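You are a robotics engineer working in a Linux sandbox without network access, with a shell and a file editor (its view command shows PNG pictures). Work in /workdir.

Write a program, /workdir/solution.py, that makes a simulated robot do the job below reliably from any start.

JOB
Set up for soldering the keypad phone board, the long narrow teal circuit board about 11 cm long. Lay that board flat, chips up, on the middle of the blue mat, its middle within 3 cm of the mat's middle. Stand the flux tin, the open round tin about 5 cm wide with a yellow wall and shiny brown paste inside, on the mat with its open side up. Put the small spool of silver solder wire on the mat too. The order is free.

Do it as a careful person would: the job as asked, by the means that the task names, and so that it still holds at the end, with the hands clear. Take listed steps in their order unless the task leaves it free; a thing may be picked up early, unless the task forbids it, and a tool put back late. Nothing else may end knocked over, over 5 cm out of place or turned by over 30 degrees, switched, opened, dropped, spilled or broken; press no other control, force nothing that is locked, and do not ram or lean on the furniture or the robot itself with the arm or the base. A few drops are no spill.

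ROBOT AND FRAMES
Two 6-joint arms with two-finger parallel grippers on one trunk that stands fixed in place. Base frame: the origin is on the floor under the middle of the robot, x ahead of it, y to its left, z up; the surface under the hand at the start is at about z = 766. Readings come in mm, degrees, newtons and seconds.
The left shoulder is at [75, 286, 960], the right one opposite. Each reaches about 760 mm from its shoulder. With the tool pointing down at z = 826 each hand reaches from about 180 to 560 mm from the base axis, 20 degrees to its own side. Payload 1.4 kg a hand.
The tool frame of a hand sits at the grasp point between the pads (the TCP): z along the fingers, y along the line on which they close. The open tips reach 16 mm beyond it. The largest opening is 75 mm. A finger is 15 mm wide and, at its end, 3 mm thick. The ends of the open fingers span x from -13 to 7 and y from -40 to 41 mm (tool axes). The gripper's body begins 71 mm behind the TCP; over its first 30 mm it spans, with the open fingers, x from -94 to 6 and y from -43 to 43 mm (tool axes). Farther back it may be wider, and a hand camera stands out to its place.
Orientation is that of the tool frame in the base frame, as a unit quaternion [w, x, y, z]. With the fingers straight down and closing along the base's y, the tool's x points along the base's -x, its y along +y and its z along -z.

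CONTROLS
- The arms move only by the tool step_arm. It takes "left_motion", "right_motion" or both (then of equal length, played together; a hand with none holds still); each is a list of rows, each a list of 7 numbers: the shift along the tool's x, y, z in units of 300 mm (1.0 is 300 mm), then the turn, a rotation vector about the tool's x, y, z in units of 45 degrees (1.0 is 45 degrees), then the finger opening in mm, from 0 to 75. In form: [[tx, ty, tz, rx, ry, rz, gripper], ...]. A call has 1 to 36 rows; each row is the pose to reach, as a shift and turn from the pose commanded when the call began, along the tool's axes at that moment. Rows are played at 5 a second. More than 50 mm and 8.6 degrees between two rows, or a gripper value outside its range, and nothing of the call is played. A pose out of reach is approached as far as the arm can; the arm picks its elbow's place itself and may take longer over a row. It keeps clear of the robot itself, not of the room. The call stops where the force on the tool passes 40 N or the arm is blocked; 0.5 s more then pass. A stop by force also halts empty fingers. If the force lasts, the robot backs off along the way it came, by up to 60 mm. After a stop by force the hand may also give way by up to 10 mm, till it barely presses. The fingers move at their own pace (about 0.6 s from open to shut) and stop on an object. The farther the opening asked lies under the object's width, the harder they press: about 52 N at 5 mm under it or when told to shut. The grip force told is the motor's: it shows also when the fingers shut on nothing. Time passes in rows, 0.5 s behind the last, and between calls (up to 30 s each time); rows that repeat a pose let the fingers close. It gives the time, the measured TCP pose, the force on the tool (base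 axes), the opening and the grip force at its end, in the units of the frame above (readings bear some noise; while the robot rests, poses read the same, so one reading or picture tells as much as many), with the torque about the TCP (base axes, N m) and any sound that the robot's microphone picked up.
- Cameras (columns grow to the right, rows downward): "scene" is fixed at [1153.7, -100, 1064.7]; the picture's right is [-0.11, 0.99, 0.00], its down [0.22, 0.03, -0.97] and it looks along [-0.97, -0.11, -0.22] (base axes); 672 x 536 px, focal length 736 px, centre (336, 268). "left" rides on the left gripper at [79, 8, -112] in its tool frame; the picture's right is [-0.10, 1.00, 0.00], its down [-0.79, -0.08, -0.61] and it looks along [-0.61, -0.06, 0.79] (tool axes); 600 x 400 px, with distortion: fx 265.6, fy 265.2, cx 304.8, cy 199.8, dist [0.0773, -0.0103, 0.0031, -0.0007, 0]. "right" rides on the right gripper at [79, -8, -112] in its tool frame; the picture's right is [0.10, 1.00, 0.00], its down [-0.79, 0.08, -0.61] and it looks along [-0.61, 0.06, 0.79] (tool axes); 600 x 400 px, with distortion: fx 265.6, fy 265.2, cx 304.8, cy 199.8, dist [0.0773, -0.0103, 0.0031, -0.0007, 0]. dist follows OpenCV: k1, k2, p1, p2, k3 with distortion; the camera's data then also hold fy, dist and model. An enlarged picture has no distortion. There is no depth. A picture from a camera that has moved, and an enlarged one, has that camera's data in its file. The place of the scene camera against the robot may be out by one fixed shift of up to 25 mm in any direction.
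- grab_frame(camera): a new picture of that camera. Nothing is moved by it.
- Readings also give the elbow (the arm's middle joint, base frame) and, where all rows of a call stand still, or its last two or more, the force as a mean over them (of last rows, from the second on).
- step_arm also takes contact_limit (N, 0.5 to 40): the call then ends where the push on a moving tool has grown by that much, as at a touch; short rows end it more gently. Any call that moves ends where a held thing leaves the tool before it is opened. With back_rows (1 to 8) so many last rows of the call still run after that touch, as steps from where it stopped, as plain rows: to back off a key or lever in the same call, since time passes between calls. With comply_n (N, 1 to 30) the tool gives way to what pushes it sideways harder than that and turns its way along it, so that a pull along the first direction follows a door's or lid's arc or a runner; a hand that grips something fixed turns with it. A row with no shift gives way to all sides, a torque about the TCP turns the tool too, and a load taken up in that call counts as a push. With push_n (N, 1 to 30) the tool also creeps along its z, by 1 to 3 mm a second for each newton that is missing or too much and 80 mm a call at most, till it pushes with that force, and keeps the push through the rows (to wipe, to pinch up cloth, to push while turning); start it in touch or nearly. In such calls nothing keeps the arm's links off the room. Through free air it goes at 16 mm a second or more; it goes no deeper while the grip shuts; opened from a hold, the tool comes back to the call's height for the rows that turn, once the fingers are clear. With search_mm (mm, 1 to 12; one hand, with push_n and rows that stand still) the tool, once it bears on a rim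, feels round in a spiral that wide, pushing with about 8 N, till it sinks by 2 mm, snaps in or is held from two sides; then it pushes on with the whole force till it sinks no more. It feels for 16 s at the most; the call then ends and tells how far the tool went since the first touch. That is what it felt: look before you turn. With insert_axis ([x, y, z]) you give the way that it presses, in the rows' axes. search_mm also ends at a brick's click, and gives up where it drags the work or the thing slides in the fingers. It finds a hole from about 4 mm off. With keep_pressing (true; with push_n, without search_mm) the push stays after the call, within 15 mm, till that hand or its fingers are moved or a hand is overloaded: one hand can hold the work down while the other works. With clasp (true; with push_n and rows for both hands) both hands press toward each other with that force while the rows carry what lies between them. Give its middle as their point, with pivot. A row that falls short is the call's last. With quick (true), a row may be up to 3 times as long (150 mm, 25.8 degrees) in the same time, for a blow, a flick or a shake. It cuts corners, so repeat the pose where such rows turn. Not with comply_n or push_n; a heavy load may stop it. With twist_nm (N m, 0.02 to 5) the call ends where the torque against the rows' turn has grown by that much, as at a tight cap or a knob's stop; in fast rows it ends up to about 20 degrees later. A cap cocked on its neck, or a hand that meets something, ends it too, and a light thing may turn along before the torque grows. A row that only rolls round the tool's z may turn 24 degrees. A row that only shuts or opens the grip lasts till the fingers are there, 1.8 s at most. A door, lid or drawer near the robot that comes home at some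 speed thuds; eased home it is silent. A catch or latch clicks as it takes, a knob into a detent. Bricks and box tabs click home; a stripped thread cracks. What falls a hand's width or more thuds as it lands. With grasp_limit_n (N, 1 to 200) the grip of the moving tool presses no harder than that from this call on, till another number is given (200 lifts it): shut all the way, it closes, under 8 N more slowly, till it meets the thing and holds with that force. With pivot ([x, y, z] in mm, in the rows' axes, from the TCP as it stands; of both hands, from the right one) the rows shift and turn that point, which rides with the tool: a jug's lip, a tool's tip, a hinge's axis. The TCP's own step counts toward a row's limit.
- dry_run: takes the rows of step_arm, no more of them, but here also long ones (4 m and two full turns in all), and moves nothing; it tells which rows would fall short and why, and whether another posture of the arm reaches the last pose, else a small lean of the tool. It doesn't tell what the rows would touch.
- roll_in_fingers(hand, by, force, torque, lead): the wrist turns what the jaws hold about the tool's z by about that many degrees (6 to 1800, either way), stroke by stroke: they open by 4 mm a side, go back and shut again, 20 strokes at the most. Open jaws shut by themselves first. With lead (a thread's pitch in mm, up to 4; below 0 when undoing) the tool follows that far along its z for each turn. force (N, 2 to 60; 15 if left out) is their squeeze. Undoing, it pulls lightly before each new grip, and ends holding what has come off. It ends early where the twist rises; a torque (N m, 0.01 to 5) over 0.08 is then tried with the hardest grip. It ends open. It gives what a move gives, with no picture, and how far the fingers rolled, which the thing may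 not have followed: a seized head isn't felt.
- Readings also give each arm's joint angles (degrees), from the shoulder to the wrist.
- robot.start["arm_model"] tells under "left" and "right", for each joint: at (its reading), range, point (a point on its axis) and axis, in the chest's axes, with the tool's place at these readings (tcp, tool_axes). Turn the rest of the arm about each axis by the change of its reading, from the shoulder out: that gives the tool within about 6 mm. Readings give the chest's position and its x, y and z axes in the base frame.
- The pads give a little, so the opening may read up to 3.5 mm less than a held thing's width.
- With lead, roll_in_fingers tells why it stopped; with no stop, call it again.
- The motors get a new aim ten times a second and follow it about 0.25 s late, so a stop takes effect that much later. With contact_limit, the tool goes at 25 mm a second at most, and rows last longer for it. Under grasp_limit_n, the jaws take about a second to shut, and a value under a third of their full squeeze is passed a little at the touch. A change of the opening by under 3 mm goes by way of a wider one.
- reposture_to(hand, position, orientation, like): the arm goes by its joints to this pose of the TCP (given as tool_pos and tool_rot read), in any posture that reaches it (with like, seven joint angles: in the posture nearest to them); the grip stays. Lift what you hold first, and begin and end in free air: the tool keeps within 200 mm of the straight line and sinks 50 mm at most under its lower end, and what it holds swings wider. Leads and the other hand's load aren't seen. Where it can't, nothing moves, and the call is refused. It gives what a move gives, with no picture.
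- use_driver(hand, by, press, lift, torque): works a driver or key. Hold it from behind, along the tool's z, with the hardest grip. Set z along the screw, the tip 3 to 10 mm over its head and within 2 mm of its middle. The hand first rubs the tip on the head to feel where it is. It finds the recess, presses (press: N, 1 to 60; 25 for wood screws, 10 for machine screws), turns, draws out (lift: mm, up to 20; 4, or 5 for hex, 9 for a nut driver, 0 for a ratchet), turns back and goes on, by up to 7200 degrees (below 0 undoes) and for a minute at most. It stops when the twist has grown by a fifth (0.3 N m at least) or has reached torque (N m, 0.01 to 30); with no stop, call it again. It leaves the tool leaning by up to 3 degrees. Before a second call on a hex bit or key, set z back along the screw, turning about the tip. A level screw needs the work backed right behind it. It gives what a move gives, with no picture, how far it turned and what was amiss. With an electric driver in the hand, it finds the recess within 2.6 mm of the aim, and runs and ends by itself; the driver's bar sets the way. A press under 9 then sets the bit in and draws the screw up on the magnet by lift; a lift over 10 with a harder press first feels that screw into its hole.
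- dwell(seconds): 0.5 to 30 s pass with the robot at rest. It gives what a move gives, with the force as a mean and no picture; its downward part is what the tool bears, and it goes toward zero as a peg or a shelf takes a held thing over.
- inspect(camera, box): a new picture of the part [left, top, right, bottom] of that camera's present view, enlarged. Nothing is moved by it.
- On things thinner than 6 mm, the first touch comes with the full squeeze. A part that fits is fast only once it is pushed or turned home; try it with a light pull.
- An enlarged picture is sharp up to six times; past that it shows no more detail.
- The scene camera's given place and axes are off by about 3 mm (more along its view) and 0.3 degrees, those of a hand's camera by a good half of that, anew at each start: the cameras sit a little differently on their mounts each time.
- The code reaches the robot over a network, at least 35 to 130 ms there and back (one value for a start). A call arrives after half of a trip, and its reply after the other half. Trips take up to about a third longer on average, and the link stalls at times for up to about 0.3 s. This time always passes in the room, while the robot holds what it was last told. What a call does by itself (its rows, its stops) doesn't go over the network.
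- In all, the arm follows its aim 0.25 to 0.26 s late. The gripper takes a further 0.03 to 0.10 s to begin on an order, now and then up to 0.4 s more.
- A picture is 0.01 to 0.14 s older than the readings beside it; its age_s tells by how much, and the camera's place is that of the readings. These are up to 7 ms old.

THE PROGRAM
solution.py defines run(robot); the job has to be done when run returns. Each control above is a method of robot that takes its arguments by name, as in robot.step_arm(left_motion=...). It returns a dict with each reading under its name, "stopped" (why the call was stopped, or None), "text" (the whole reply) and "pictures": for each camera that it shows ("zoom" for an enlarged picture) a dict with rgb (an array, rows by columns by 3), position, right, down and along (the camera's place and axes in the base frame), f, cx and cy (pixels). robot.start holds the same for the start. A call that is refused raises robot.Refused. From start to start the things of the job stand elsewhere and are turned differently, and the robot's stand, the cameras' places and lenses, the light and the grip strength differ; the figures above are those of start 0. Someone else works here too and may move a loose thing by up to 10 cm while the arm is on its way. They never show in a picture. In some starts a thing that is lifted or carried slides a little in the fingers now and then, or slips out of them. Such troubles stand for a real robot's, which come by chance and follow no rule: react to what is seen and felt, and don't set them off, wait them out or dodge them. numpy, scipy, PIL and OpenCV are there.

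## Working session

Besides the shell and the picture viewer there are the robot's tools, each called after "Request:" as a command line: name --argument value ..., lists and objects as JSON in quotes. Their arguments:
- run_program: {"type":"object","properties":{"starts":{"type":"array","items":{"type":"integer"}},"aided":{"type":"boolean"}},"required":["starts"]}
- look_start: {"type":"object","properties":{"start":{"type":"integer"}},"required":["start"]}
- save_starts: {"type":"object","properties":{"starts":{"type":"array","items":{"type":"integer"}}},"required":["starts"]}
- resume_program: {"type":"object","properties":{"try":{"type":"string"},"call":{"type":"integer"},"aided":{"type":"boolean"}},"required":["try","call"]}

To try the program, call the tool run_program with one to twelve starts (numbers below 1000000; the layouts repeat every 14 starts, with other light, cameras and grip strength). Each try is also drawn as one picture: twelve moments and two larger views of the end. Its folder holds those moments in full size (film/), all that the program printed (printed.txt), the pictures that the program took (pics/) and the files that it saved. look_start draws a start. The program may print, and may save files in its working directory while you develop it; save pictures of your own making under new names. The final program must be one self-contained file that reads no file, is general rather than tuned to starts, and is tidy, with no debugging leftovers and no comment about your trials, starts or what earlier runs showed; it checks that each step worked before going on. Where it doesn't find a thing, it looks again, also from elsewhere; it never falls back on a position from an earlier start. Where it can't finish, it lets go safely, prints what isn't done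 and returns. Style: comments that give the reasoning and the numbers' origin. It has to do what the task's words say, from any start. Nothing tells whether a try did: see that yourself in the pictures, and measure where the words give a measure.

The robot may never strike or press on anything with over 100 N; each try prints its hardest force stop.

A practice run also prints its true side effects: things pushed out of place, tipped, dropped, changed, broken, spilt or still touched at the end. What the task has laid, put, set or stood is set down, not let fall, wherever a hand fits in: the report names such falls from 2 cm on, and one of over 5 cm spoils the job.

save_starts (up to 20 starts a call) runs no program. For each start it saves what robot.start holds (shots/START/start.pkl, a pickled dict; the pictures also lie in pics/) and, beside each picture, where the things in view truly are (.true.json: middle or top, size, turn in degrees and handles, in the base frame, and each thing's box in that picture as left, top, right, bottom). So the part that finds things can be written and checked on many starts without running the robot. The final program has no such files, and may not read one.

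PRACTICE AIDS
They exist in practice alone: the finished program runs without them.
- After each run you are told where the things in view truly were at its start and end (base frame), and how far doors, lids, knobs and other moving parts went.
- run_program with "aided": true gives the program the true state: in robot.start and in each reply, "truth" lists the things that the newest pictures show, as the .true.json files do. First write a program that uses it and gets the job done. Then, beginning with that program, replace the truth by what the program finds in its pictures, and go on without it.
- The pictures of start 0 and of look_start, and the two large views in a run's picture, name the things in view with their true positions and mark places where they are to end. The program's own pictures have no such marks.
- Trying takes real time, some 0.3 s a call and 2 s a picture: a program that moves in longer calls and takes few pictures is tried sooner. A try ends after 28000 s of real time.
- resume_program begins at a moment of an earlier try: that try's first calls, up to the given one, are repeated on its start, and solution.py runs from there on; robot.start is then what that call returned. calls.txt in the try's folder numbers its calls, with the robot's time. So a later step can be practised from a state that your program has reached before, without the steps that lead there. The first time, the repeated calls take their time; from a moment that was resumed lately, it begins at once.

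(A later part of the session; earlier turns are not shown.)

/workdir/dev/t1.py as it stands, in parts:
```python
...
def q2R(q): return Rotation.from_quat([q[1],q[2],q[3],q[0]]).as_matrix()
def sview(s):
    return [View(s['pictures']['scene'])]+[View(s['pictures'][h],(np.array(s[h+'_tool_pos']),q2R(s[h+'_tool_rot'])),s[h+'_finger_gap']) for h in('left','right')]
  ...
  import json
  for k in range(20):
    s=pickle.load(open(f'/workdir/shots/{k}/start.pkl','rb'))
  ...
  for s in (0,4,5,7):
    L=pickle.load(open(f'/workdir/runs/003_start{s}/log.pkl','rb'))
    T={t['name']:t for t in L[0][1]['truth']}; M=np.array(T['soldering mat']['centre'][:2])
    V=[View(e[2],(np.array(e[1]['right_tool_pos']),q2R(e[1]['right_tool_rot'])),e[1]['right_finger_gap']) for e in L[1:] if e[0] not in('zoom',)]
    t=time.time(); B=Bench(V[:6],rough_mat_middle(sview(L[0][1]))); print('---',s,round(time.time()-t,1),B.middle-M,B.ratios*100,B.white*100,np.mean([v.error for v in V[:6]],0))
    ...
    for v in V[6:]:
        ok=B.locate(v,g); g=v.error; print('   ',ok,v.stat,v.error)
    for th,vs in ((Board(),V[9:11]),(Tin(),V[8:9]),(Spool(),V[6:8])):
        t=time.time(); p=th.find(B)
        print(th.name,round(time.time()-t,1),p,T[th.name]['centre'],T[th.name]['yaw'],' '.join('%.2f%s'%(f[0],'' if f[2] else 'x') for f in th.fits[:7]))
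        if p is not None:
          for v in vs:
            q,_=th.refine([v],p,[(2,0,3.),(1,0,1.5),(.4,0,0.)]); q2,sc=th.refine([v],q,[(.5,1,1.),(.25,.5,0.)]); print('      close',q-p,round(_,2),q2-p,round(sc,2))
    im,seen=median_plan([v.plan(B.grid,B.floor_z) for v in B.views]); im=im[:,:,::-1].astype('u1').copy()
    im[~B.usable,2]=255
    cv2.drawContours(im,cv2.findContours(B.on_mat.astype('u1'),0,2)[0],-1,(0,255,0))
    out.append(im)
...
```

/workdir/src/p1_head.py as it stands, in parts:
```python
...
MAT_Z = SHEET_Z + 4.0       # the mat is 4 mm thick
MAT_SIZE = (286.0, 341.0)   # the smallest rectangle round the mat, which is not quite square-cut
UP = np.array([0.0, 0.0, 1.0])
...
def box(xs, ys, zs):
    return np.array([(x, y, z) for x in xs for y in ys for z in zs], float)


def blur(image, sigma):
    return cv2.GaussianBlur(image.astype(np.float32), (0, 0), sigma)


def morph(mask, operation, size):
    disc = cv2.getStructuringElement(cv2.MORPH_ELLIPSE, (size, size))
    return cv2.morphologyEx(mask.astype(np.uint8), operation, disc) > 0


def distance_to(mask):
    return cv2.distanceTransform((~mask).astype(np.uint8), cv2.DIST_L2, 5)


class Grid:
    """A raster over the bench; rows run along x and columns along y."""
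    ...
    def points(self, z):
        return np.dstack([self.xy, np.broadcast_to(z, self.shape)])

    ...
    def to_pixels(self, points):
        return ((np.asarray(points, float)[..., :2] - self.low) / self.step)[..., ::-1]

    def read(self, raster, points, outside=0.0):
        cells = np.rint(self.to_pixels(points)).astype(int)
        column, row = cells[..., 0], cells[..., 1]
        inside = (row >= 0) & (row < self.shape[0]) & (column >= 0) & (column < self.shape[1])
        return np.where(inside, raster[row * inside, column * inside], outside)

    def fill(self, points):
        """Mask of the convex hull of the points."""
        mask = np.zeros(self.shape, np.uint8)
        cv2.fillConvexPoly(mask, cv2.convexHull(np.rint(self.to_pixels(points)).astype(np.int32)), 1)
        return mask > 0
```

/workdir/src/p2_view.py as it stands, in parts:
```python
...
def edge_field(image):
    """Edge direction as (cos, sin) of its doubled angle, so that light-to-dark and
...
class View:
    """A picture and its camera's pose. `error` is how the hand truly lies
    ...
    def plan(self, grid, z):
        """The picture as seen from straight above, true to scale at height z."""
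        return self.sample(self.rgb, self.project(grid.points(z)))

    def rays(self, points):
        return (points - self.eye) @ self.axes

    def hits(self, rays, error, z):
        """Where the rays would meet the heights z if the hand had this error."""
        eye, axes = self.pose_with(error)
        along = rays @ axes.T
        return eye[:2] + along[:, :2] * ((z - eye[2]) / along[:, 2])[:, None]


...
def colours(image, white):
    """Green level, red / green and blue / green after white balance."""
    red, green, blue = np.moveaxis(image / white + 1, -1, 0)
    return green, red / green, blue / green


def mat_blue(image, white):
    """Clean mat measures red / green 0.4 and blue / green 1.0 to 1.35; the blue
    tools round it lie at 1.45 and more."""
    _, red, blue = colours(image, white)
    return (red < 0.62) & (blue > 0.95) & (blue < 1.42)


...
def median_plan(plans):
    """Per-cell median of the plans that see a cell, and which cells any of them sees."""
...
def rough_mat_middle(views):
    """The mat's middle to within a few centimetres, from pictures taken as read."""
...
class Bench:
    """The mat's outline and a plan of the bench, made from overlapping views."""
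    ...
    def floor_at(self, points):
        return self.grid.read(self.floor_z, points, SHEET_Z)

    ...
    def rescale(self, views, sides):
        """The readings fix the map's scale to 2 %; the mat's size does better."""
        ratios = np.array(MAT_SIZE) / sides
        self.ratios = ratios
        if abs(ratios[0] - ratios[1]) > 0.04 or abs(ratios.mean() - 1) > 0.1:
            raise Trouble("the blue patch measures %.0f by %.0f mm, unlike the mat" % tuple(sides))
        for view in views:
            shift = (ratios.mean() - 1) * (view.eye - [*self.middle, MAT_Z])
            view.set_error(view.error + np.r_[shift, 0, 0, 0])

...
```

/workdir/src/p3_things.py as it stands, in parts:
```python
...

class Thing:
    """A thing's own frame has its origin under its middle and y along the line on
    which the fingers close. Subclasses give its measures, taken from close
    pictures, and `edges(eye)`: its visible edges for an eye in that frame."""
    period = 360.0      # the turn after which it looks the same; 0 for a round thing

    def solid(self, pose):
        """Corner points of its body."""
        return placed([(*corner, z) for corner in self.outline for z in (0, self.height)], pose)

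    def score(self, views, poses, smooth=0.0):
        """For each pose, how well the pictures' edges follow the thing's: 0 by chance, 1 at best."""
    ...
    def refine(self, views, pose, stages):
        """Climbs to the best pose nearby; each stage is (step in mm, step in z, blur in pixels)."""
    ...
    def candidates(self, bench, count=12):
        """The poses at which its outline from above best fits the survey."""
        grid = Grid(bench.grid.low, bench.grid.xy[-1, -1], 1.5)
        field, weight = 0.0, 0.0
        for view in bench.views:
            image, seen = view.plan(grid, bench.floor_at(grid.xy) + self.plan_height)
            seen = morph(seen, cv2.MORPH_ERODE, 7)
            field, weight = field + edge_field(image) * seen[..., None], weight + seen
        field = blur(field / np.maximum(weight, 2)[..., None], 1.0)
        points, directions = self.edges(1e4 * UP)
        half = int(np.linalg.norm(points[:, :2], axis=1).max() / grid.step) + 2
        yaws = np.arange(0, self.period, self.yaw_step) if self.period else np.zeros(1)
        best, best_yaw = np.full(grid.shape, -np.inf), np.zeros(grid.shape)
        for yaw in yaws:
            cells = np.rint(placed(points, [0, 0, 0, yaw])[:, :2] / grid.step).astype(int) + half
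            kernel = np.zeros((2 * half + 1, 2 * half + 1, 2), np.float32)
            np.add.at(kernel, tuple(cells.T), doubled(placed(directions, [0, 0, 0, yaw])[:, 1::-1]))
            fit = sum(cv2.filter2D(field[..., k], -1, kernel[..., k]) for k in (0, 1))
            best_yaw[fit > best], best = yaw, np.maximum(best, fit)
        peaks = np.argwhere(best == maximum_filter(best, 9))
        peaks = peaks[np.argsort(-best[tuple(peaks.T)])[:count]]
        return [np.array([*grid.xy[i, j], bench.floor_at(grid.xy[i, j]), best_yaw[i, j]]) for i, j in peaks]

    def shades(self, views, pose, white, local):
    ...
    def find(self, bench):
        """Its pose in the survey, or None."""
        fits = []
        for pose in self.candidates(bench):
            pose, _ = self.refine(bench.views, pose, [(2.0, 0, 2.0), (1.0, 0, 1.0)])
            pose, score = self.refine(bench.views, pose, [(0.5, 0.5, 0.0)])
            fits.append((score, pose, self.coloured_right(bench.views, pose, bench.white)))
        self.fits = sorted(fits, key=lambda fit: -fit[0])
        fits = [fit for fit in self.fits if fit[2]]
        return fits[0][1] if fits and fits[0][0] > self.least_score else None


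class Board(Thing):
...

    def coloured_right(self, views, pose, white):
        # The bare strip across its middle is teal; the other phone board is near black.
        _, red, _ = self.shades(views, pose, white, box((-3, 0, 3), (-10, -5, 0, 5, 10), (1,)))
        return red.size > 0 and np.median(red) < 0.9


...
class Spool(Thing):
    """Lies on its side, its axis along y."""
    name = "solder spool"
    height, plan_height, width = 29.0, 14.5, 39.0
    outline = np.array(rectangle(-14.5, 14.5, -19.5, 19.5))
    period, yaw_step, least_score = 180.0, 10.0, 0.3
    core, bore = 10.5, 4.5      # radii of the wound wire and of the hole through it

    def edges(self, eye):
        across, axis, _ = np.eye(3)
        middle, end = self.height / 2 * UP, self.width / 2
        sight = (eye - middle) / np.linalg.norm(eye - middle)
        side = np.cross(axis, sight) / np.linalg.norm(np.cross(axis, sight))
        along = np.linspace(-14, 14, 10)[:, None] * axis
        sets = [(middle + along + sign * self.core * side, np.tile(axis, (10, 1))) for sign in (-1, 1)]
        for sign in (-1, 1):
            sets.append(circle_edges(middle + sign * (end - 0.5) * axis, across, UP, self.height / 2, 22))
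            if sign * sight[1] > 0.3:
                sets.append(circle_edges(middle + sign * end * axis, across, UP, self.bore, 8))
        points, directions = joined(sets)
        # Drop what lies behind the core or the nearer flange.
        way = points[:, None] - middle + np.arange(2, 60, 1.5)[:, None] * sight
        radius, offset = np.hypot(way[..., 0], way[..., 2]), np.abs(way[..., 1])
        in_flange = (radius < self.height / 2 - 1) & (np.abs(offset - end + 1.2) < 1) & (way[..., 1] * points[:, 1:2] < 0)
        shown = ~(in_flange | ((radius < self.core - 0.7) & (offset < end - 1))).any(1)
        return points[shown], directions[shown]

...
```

View /workdir/view/a.png

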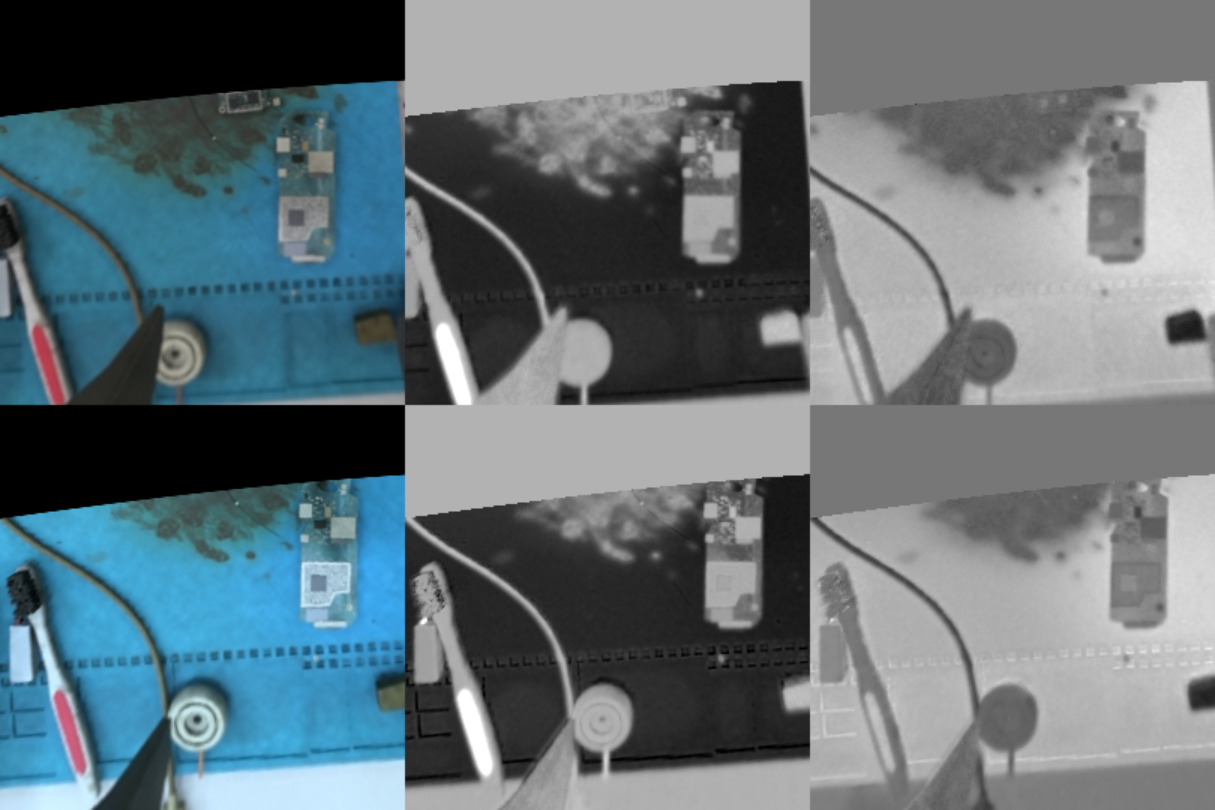

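```bash
cd /workdir; python3 - <<'E'
s=open('/workdir/src/p3_things.py').read()
s=s.replace("core, bore = 10.5, 4.5 ","core, bore = 11.5, 4.5 ").replace("sign * (end - 0.5) * axis","sign * (end - 0.9) * axis")
s=s.replace("""        peaks = np.argwhere(best == maximum_filter(best, 9))
        peaks = peaks[np.argsort(-best[tuple(peaks.T)])[:count]]
        return [np.array([*grid.xy[i, j], bench.floor_at(grid.xy[i, j]), best_yaw[i, j]]) for i, j in peaks]
""","""        return [np.array([*grid.xy[cell], bench.floor_at(grid.xy[cell]), best_yaw[cell]])
                for cell in peaks(best, 9, count)]
""")
s=s.replace("""class Thing:
""","""def peaks(raster, apart, count):
    cells = np.argwhere(raster == maximum_filter(raster, apart))
    return [tuple(cell) for cell in cells[np.argsort(-raster[tuple(cells.T)])[:count]]]


class Thing:
""")
s=s.replace("""    def coloured_right(self, views, pose, white):
        # Silver""","""    def candidates(self, bench, count=16):
        \"\"\"Its outline changes too much with the view for one template, so small grey
        patches that stand out from the floor are each tried at every yaw.\"\"\"
        grid = Grid(bench.grid.low, bench.grid.xy[-1, -1], 2.0)
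        votes, weight = 0.0, 0.0
        for view in bench.views:
            image, seen = view.plan(grid, bench.floor_at(grid.xy) + self.plan_height)
            green, red, blue = colours(image, bench.white)
            lively = blur(np.linalg.norm(edge_field(image), axis=-1), 2.0)
            grey = (np.abs(red - 1) < 0.25) & (np.abs(blue - 1) < 0.25) & (green > 0.25 * np.median(green[seen]))
            votes, weight = votes + lively * grey * seen, weight + seen
        votes = votes / np.maximum(weight, 2)
        shifts = box(range(-8, 9, 2), range(-8, 9, 2), (0,))
        poses = []
        for cell in peaks(blur(votes, 4) - blur(votes, 12), 9, count):
            around = shifts + [*grid.xy[cell], bench.floor_at(grid.xy[cell])]
            trials = [np.c_[around, np.full(len(around), yaw)] for yaw in np.arange(0, self.period, self.yaw_step)]
            scores = np.concatenate([self.score(bench.views, trial, 1.0) for trial in trials])
            poses.append(np.vstack(trials)[scores.argmax()])
        return poses

    def coloured_right(self, views, pose, white):
        # Silver""")
s=s.replace("""            pose, _ = self.refine(bench.views, pose, [(2.0, 0, 2.0), (1.0, 0, 1.0)])
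""","""            pose, _ = self.refine(bench.views, pose, [(1.0, 0, 1.0)])
""")
s=s.replace("""            fits.append((score, pose, self.coloured_right(bench.views, pose, bench.white)))
""","""            fits.append((score, pose, self.coloured_right(bench.views, pose, bench.white), len(fits)))
""")
s=s.replace("180.0, 10.0, 0.3","180.0, 12.0, 0.3")
open('/workdir/src/p3_things.py','w').write(s)
s=open('/workdir/src/p2_view.py').read()
s+='''# -------------------------------------------------------------- free space

class Clutter:
    """How much room there is round a point, for all things but one.

    A point is empty if the cameras see bare floor through it. That carves the
    clutter out at a few heights, always on the large side."""
    LEVELS = np.array([1.5, 8.0, 16.0, 26.0, 36.0])      # over the floor
    TALLEST = 45.0      # nothing on or next to the mat is taller than the multimeter's 37 mm

    def __init__(self, bench, poses, without):
        self.bench, grid = bench, bench.grid
        bare, covered = np.zeros((2, len(self.LEVELS), *grid.shape))
        in_view = np.zeros(grid.shape, bool)
        for view in bench.views:
            image, seen = view.plan(grid, bench.floor_z)
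            in_view |= seen
            # The job's things are known exactly, so what they hide is left out of the vote.
            for thing, pose in poses.items():
                shadow = view.hits(view.rays(thing.solid(pose)), view.error, pose[2])
                seen = seen & ~morph(grid.fill(shadow), cv2.MORPH_DILATE, 7)
            floor = bench.bare(image, seen)
            votes = np.dstack([floor, seen & ~floor]).astype(np.uint8)
            for k, level in enumerate(self.LEVELS):
                through = view.eye[:2] + (grid.xy - view.eye[:2]) / (1 - level / (view.eye[2] - MAT_Z))
                seen_through = cv2.remap(votes, grid.to_pixels(through).astype(np.float32), None, cv2.INTER_NEAREST)
                bare[k] += seen_through[..., 0]
                covered[k] += seen_through[..., 1]
        self.room, self.masks = [], []
        below = np.ones(grid.shape, bool)
        for k, level in enumerate(self.LEVELS):
            # Thin things blur away in the farther views, so near the floor a minority is believed.
            taken = covered[k] > (0.5 if k == 0 else 2.0) * bare[k]
            below &= morph(taken, cv2.MORPH_CLOSE, 9) | ~in_view
            mask = below.copy()
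            for thing, pose in poses.items():
                if thing is not without and level < thing.height + 1:
                    mask |= grid.fill(thing.solid(pose))
            self.masks.append(mask)
            self.room.append(distance_to(mask))

    def clearance(self, points):
        """The least sideways room that a set of points (last axis but one) has."""
        heights = points[..., 2] - self.bench.floor_at(points)
        level = np.clip(np.searchsorted(self.LEVELS, heights, side="right") - 1, 0, None)
        room = np.full(heights.shape, 99.0)
        for k, raster in enumerate(self.room):
            chosen = (level == k) & (heights < self.TALLEST)
            room[chosen] = self.bench.grid.read(raster, points[chosen])
        return room.min(-1)


'''
s=s.replace("MAT_SIZE) / sides","MAT_SIZE) / sides")
open('/workdir/src/p2_view.py','w').write(s)
s=open('/workdir/src/p1_head.py').read()
s=s.replace("(286.0, 341.0) ","(282.0, 336.0) ")
open('/workdir/src/p1_head.py','w').write(s)
s=open('/workdir/dev/t1.py').read()
s=s.replace("for k in range(20):","for k in range(0):").replace("; print('   ',ok,v.stat,v.error)","").replace("'%.2f%s'%(f[0],'' if f[2] else 'x')","'%.2f%s(%d)'%(f[0],'' if f[2] else 'x',f[3])").replace("[:7]","[:5]")
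s=s.replace("    for th,vs in","    P={}\n    for th,vs in").replace("        if p is not None:","        if p is not None:\n          P[th]=p")
s=s.replace("    im[~B.usable,2]=255\n","""    t=time.time(); C=Clutter(B,P,list(P)[0]); print(time.time()-t, 'mid-board',B.middle-P[list(P)[0]][:2])
    H=np.sum(C.masks,0); col=cv2.applyColorMap((H*50).astype('u1'),cv2.COLORMAP_AUTUMN); im[H>0]=im[H>0]//2+col[H>0]//2
""")
open('/workdir/dev/t1.py','w').write(s)
E
python3 dev/t1.py
```

```text
--- 0 4.8 [ -8.6 -10.3] [103.4 103.4] [102.2 100.  101. ] [-5.4  1.  -1.8  1.5 -2.7 -1.3]
keypad phone board 2.7 [447.4 -84.5 770.    0. ] [451.0, -78.0, 771.0] -90.0 0.65(0) 0.28x(1) 0.26(2) 0.25(8) 0.24(10)
      close [-1.  -1.   0.   1.1] 0.11 [ 1.1 -1.3  8.   0.6] 0.15
      close [-0.4  0.   0.   0. ] 0.74 [-0.4  0.   0.   0. ] 0.74
flux tin 0.5 [352.4  11.  766.    0. ] [354.0, 17.0, 772.0] -162.0 0.92(0) 0.45x(1) 0.41x(8) 0.40x(6) 0.34x(3)
      close [0. 0. 0. 0.] 0.77 [-1.8  2.3 -3.5  0. ] 0.78
solder spool 2.4 [ 543.9 -171.9  770.5   13.5] [419.0, 43.0, 781.0] -90.0 0.33(2) 0.27(5) 0.25(0) 0.25(11) 0.24(8)
      close [0. 0. 0. 0.] 0.0 [0. 0. 0. 0.] 0.0
      close [0. 0. 0. 0.] 0.0 [0. 0. 0. 0.] 0.0
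0.4420626163482666 mid-board [   8.  -103.8]
--- 4 4.0 [-5.5  3.2] [99.7 99.5] [101.1 100.  102.3] [ 0.6 -0.1 -4.2 -3.2  1.5  2.8]
keypad phone board 2.7 [448.5 -22.9 770.    0.6] [451.0, -28.0, 771.0] -90.0 0.69(0) 0.32(8) 0.27x(1) 0.27(7) 0.26(9)
      close [ 0.   0.   0.  -0.5] 0.77 [ 0.7  0.1 -1.5 -0.2] 0.78
      close [0. 0. 0. 0.] 0.76 [ 0.8  0.4 -1.5 -0.3] 0.78
flux tin 0.5 [350.   59.6 766.    0. ] [351.0, 55.0, 772.0] 133.0 0.91(0) 0.52x(1) 0.45x(2) 0.41x(5) 0.36x(8)
      close [ 0.  -0.2  0.   0. ] 0.91 [ 0.2 -0.  -1.   0. ] 0.92
solder spool 2.6 [416.2  85.  765.5  89.9] [419.0, 93.0, 781.0] -90.0 0.47(3) 0.36(0) 0.34(4) 0.28(6) 0.26(2)
      close [ 0.2 -1.   0.  -4.1] 0.48 [ -0.1   7.3 -11.   -1.2] 0.66
      close [ 2.8 -0.4  0.   0. ] 0.53 [ 3.1 -0.3 -0.5 -0.7] 0.52
0.41674113273620605 mid-board [  10.  -101.9]
--- 5 4.6 [-9.5 -6.5] [102.4 102.2] [ 96.8 100.  105.1] [-4.   0.7 -0.8 -0.8 -2.7 -2.5]
keypad phone board 3.6 [496.8 -30.9 770.5   0. ] [501.0, -28.0, 771.0] -90.0 0.66(0) 0.32(11) 0.31x(3) 0.29x(7) 0.27x(1)
      close [0. 0. 0. 0.] 0.73 [ 0.7 -0.  -1.  -0.3] 0.74
      close [0. 0. 0. 0.] 0.72 [ 0.4 -0.  -0.5  0. ] 0.72
flux tin 0.5 [373.1  78.4 766.5   0. ] [375.0, 81.0, 772.0] 171.0 0.90(0) 0.45(9) 0.44x(1) 0.43x(6) 0.37(4)
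      close [0.4 0.  0.  0. ] 0.93 [ 1.   0.5 -2.   0. ] 0.94
solder spool 2.7 [ 591.6 -117.8  769.5   13.5] [452.0, 92.0, 781.0] -173.0 0.32(2) 0.32(4) 0.30(1) 0.28(11) 0.27(15)
      close [0. 0. 0. 0.] 0.0 [0. 0. 0. 0.] 0.0
      close [-6.6 -1.   0.   2.4] 0.38 [ 18.  -19.6 -10.5   0.9] 0.44
0.489321231842041 mid-board [   7.6 -103.6]
--- 7 5.0 [-11.   -6.6] [101.8 101.9] [ 87.  100.  107.7] [-3.1  0.5 -0.8 -1.4 -1.6 -0.8]
keypad phone board 3.3 [446.2  19.3 770.    0. ] [451.0, 22.0, 771.0] -90.0 0.68(0) 0.36(2) 0.35x(5) 0.35x(8) 0.33x(1)
      close [ 0.4  0.   0.  -0.5] 0.76 [ 0.7 -0.2 -0.5 -0.5] 0.77
      close [ 0.4  0.   0.  -0.5] 0.76 [ 0.7 -0.2 -0.5 -0.2] 0.76
flux tin 0.6 [330.7 104.3 766.    0. ] [333.0, 106.0, 772.0] 137.0 0.89(0) 0.46x(1) 0.43(5) 0.43x(3) 0.43x(6)
      close [ 0.4 -0.6  0.   0. ] 0.91 [ 0.9  0.5 -2.5  0. ] 0.92
solder spool 2.7 [415.  126.3 767.5  89.6] [419.0, 143.0, 781.0] -90.0 0.49(5) 0.33(11) 0.33(0) 0.29(14) 0.29(7)
      close [ 1.6  2.6  0.  -5.9] 0.47 [ 2.7 10.8 -9.  -2.9] 0.57
      close [-0.4  1.   0.   0. ] 0.5 [ 2.3  0.9 -3.   0. ] 0.51
0.4921450614929199 mid-board [   6.8 -103.8]
```

View /workdir/view/a.png

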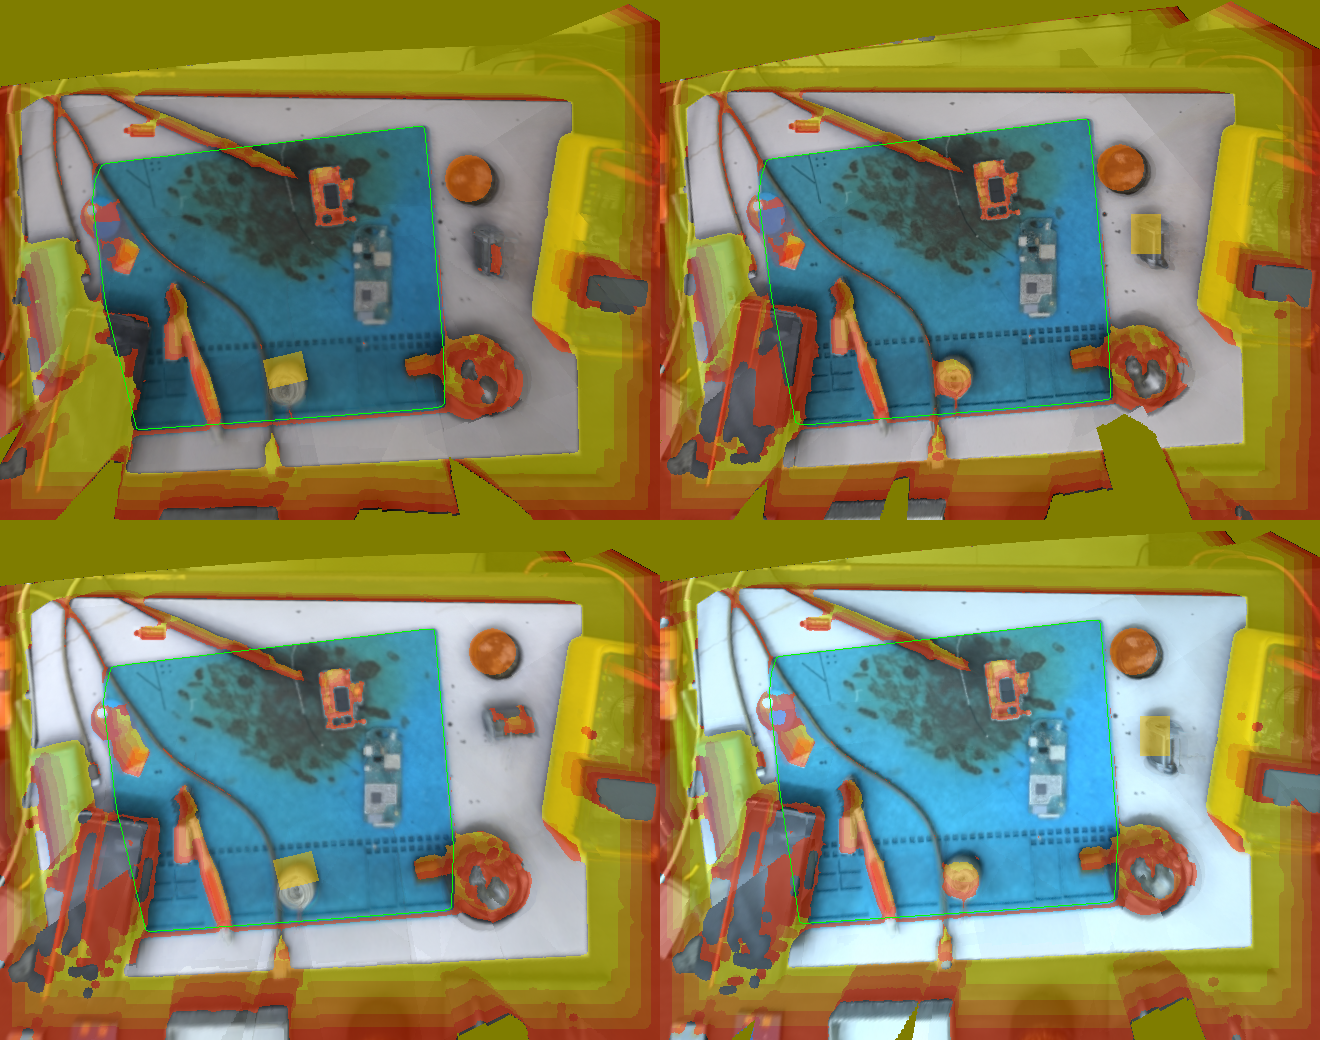

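```bash
cd /workdir; cat > dev/t2.py <<'E'
from t1 import *
import os
rows=[]
for s in (0,5):
    L=pickle.load(open(f'/workdir/runs/003_start{s}/log.pkl','rb'))
    V=[View(e[2],(np.array(e[1]['right_tool_pos']),q2R(e[1]['right_tool_rot'])),e[1]['right_finger_gap']) for e in L[1:] if e[0] not in('zoom',)]
    bench=B=Bench(V[:6],rough_mat_middle(sview(L[0][1])))
    grid = Grid(bench.grid.low, bench.grid.xy[-1, -1], 2.0)
    votes, weight,dark = 0.0, 0.0,0.
    for view in bench.views:
        image, seen = view.plan(grid, bench.floor_at(grid.xy) + 14.5)
        green, red, blue = colours(image, bench.white)
        lively = blur(np.linalg.norm(edge_field(image), axis=-1), 2.0)
        grey = (np.abs(red - 1) < 0.25) & (np.abs(blue - 1) < 0.25) & (green > 0.25 * np.median(green[seen]))
        votes, weight = votes + lively * grey * seen, weight + seen
    votes = votes / np.maximum(weight, 2)
    dog=blur(votes, 4) - blur(votes, 12)
    a=cv2.cvtColor(np.clip(128+dog*500,0,255).astype('u1'),cv2.COLOR_GRAY2BGR)
    for c in peaks(dog,9,16): cv2.circle(a,(int(c[1]),int(c[0])),4,(0,0,255))
    image,seen=median_plan([v.plan(B.grid,770) for v in B.views])
    m=image[:,:,::-1].astype('u1').copy(); m[mat_blue(image,B.white)]//=2
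    m=cv2.resize(m[110:370,40:200],None,fx=2,fy=2,interpolation=0)
    rows.append(np.hstack([cv2.resize(a,None,fx=2,fy=2)[:520],m]))
    for v in B.views:
        im,seen=v.plan(B.grid,772); g,r,b=colours(blur(im,.7),B.white); g,r0,b0=colours(im.astype('f4'),B.white)
        i,j=np.int32(B.grid.to_pixels(B.middle)[::-1]); sl=(slice(i-5,i+50),j-35)
        st=(slice(i-130,i-60),slice(j-30,j+20))
        print(seen[sl].all(),'cable b %.2f r %.2f raw b %.2f r %.2f'%(b[sl].min(),r[sl].max(),b0[sl].min(),r0[sl].max()),'stain b',np.percentile(b[st],[0.1,2]).round(3)*100,'r',np.percentile(r[st],[98,99.9])*100)
cv2.imwrite('/workdir/view/a.png',np.vstack(rows))
E
cd dev; python3 t2.py
```

```text
True cable b 1.01 r 0.78 raw b 1.00 r 0.80 stain b [81.5 85.5] r [108.5 111.1]
True cable b 0.98 r 0.81 raw b 0.98 r 0.83 stain b [75.8 81.7] r [109.7 113.1]
True cable b 0.89 r 0.94 raw b 0.86 r 0.98 stain b [88.2 89.3] r [100. 100.]
True cable b 0.88 r 0.98 raw b 0.86 r 1.00 stain b [91.1 93.5] r [100. 100.]
True cable b 0.94 r 0.88 raw b 0.93 r 0.91 stain b [83.2 87.8] r [108.6 111.9]
False cable b 1.00 r 1.00 raw b 1.00 r 1.00 stain b [100. 100.] r [100. 100.]
True cable b 1.03 r 0.75 raw b 1.03 r 0.76 stain b [85.9 88.7] r [107.3 109.4]
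True cable b 0.98 r 0.83 raw b 0.97 r 0.85 stain b [79.7 85.2] r [108.1 110.2]
True cable b 0.90 r 0.95 raw b 0.87 r 0.99 stain b [88.5 90.4] r [100. 100.]
True cable b 0.88 r 0.95 raw b 0.86 r 0.97 stain b [100. 100.] r [100. 100.]
True cable b 0.95 r 0.88 raw b 0.93 r 0.90 stain b [91.7 92.4] r [100.  102.9]
False cable b 1.00 r 1.00 raw b 1.00 r 1.00 stain b [100. 100.] r [100. 100.]
```

View /workdir/view/a.png

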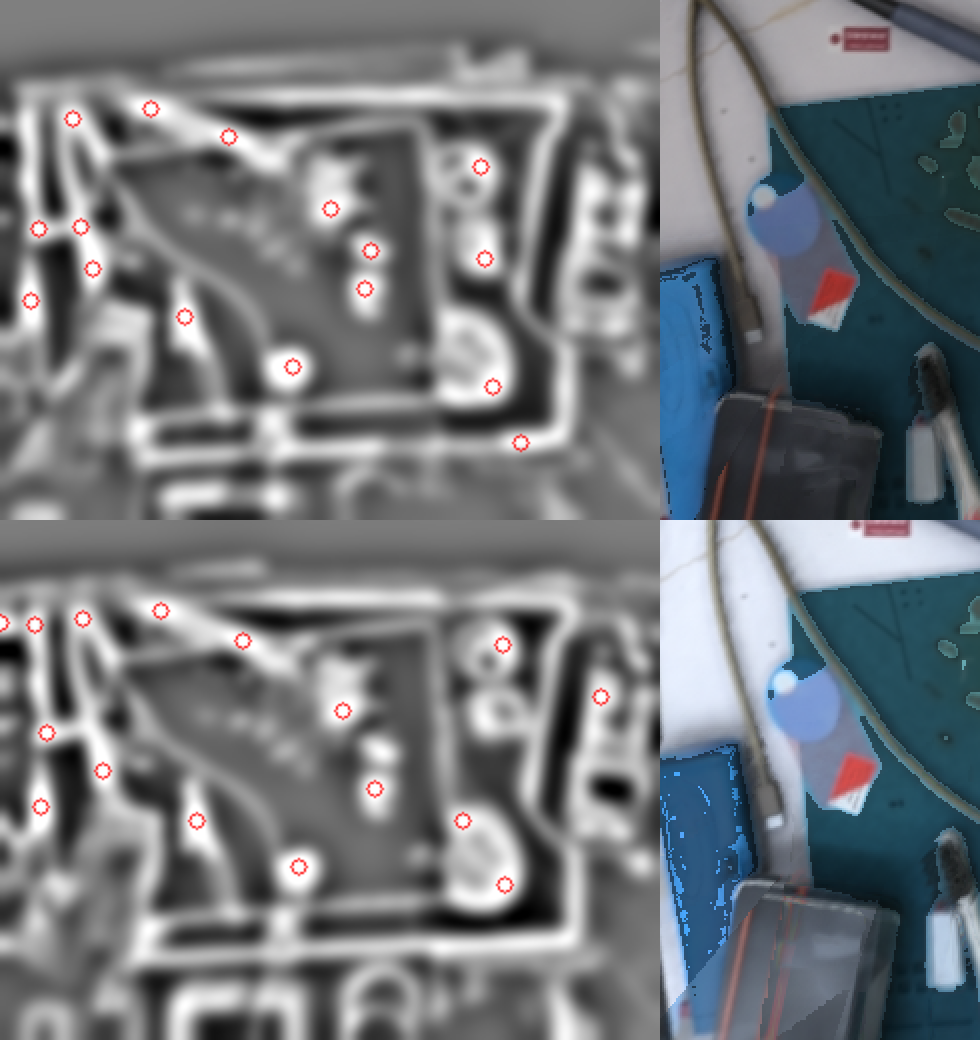

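```bash
cd /workdir; ls -la . src dev runs view 2>/dev/null | head -80; wc -l src/* dev/*.py solution.py
```

```text
.:
total 44
drwxr-xr-x  9 agent agent 4096 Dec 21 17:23 .
drwxr-xr-x 22 root  root  4096 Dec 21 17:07 ..
drwxr-xr-x  2 agent agent 4096 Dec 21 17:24 dev
drwxr-xr-x  2 agent agent 4096 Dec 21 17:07 pics
drwxr-xr-x  7 agent agent 4096 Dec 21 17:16 runs
drwxr-xr-x 22 agent agent 4096 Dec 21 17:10 shots
-rw-r--r--  1 agent agent 4291 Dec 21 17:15 solution.py
drwxr-xr-x  2 agent agent 4096 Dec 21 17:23 src
drwxr-xr-x  3 agent agent 4096 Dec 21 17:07 start0
drwxr-xr-x  2 agent agent 4096 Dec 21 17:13 view

dev:
total 44
drwxr-xr-x 2 agent agent 4096 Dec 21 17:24 .
drwxr-xr-x 9 agent agent 4096 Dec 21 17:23 ..
-rw-r--r-- 1 agent agent  743 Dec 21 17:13 c0.py
-rw-r--r-- 1 agent agent 1372 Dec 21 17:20 col.py
-rw-r--r-- 1 agent agent 1535 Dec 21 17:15 kin.py
-rw-r--r-- 1 agent agent 1468 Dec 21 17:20 meas.py
-rw-r--r-- 1 agent agent 6278 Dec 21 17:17 slam0.py
-rw-r--r-- 1 agent agent 2374 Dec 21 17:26 t1.py
-rw-r--r-- 1 agent agent 1866 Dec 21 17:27 t2.py
-rw-r--r-- 1 agent agent 1010 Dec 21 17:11 tab.py

runs:
total 28
drwxr-xr-x 7 agent agent 4096 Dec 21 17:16 .
drwxr-xr-x 9 agent agent 4096 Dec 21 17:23 ..
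drwxr-xr-x 4 agent agent 4096 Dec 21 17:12 002_start0
drwxr-xr-x 4 agent agent 4096 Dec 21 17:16 003_start0
drwxr-xr-x 4 agent agent 4096 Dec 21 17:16 003_start4
drwxr-xr-x 4 agent agent 4096 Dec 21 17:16 003_start5
drwxr-xr-x 4 agent agent 4096 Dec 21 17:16 003_start7

src:
total 44
drwxr-xr-x 2 agent agent  4096 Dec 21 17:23 .
drwxr-xr-x 9 agent agent  4096 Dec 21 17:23 ..
-rw-r--r-- 1 agent agent  3745 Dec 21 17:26 p1_head.py
-rw-r--r-- 1 agent agent 17654 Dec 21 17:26 p2_view.py
-rw-r--r-- 1 agent agent 11511 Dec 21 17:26 p3_things.py

view:
total 10936
drwxr-xr-x 2 agent agent    4096 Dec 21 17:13 .
drwxr-xr-x 9 agent agent    4096 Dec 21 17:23 ..
-rw-r--r-- 1 agent agent  937812 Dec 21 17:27 a.png
-rw-r--r-- 1 agent agent 2036764 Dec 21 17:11 hands.png
-rw-r--r-- 1 agent agent 1972807 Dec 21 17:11 scene0.png
-rw-r--r-- 1 agent agent 2019525 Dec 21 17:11 scene12.png
-rw-r--r-- 1 agent agent 2088483 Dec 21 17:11 scene4.png
-rw-r--r-- 1 agent agent 2125232 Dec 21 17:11 scene8.png
  100 src/p1_head.py
  357 src/p2_view.py
  216 src/p3_things.py
   16 dev/c0.py
   24 dev/col.py
   30 dev/kin.py
   26 dev/meas.py
  113 dev/slam0.py
   36 dev/t1.py
   29 dev/t2.py
   12 dev/tab.py
   80 solution.py
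 1039 total
```

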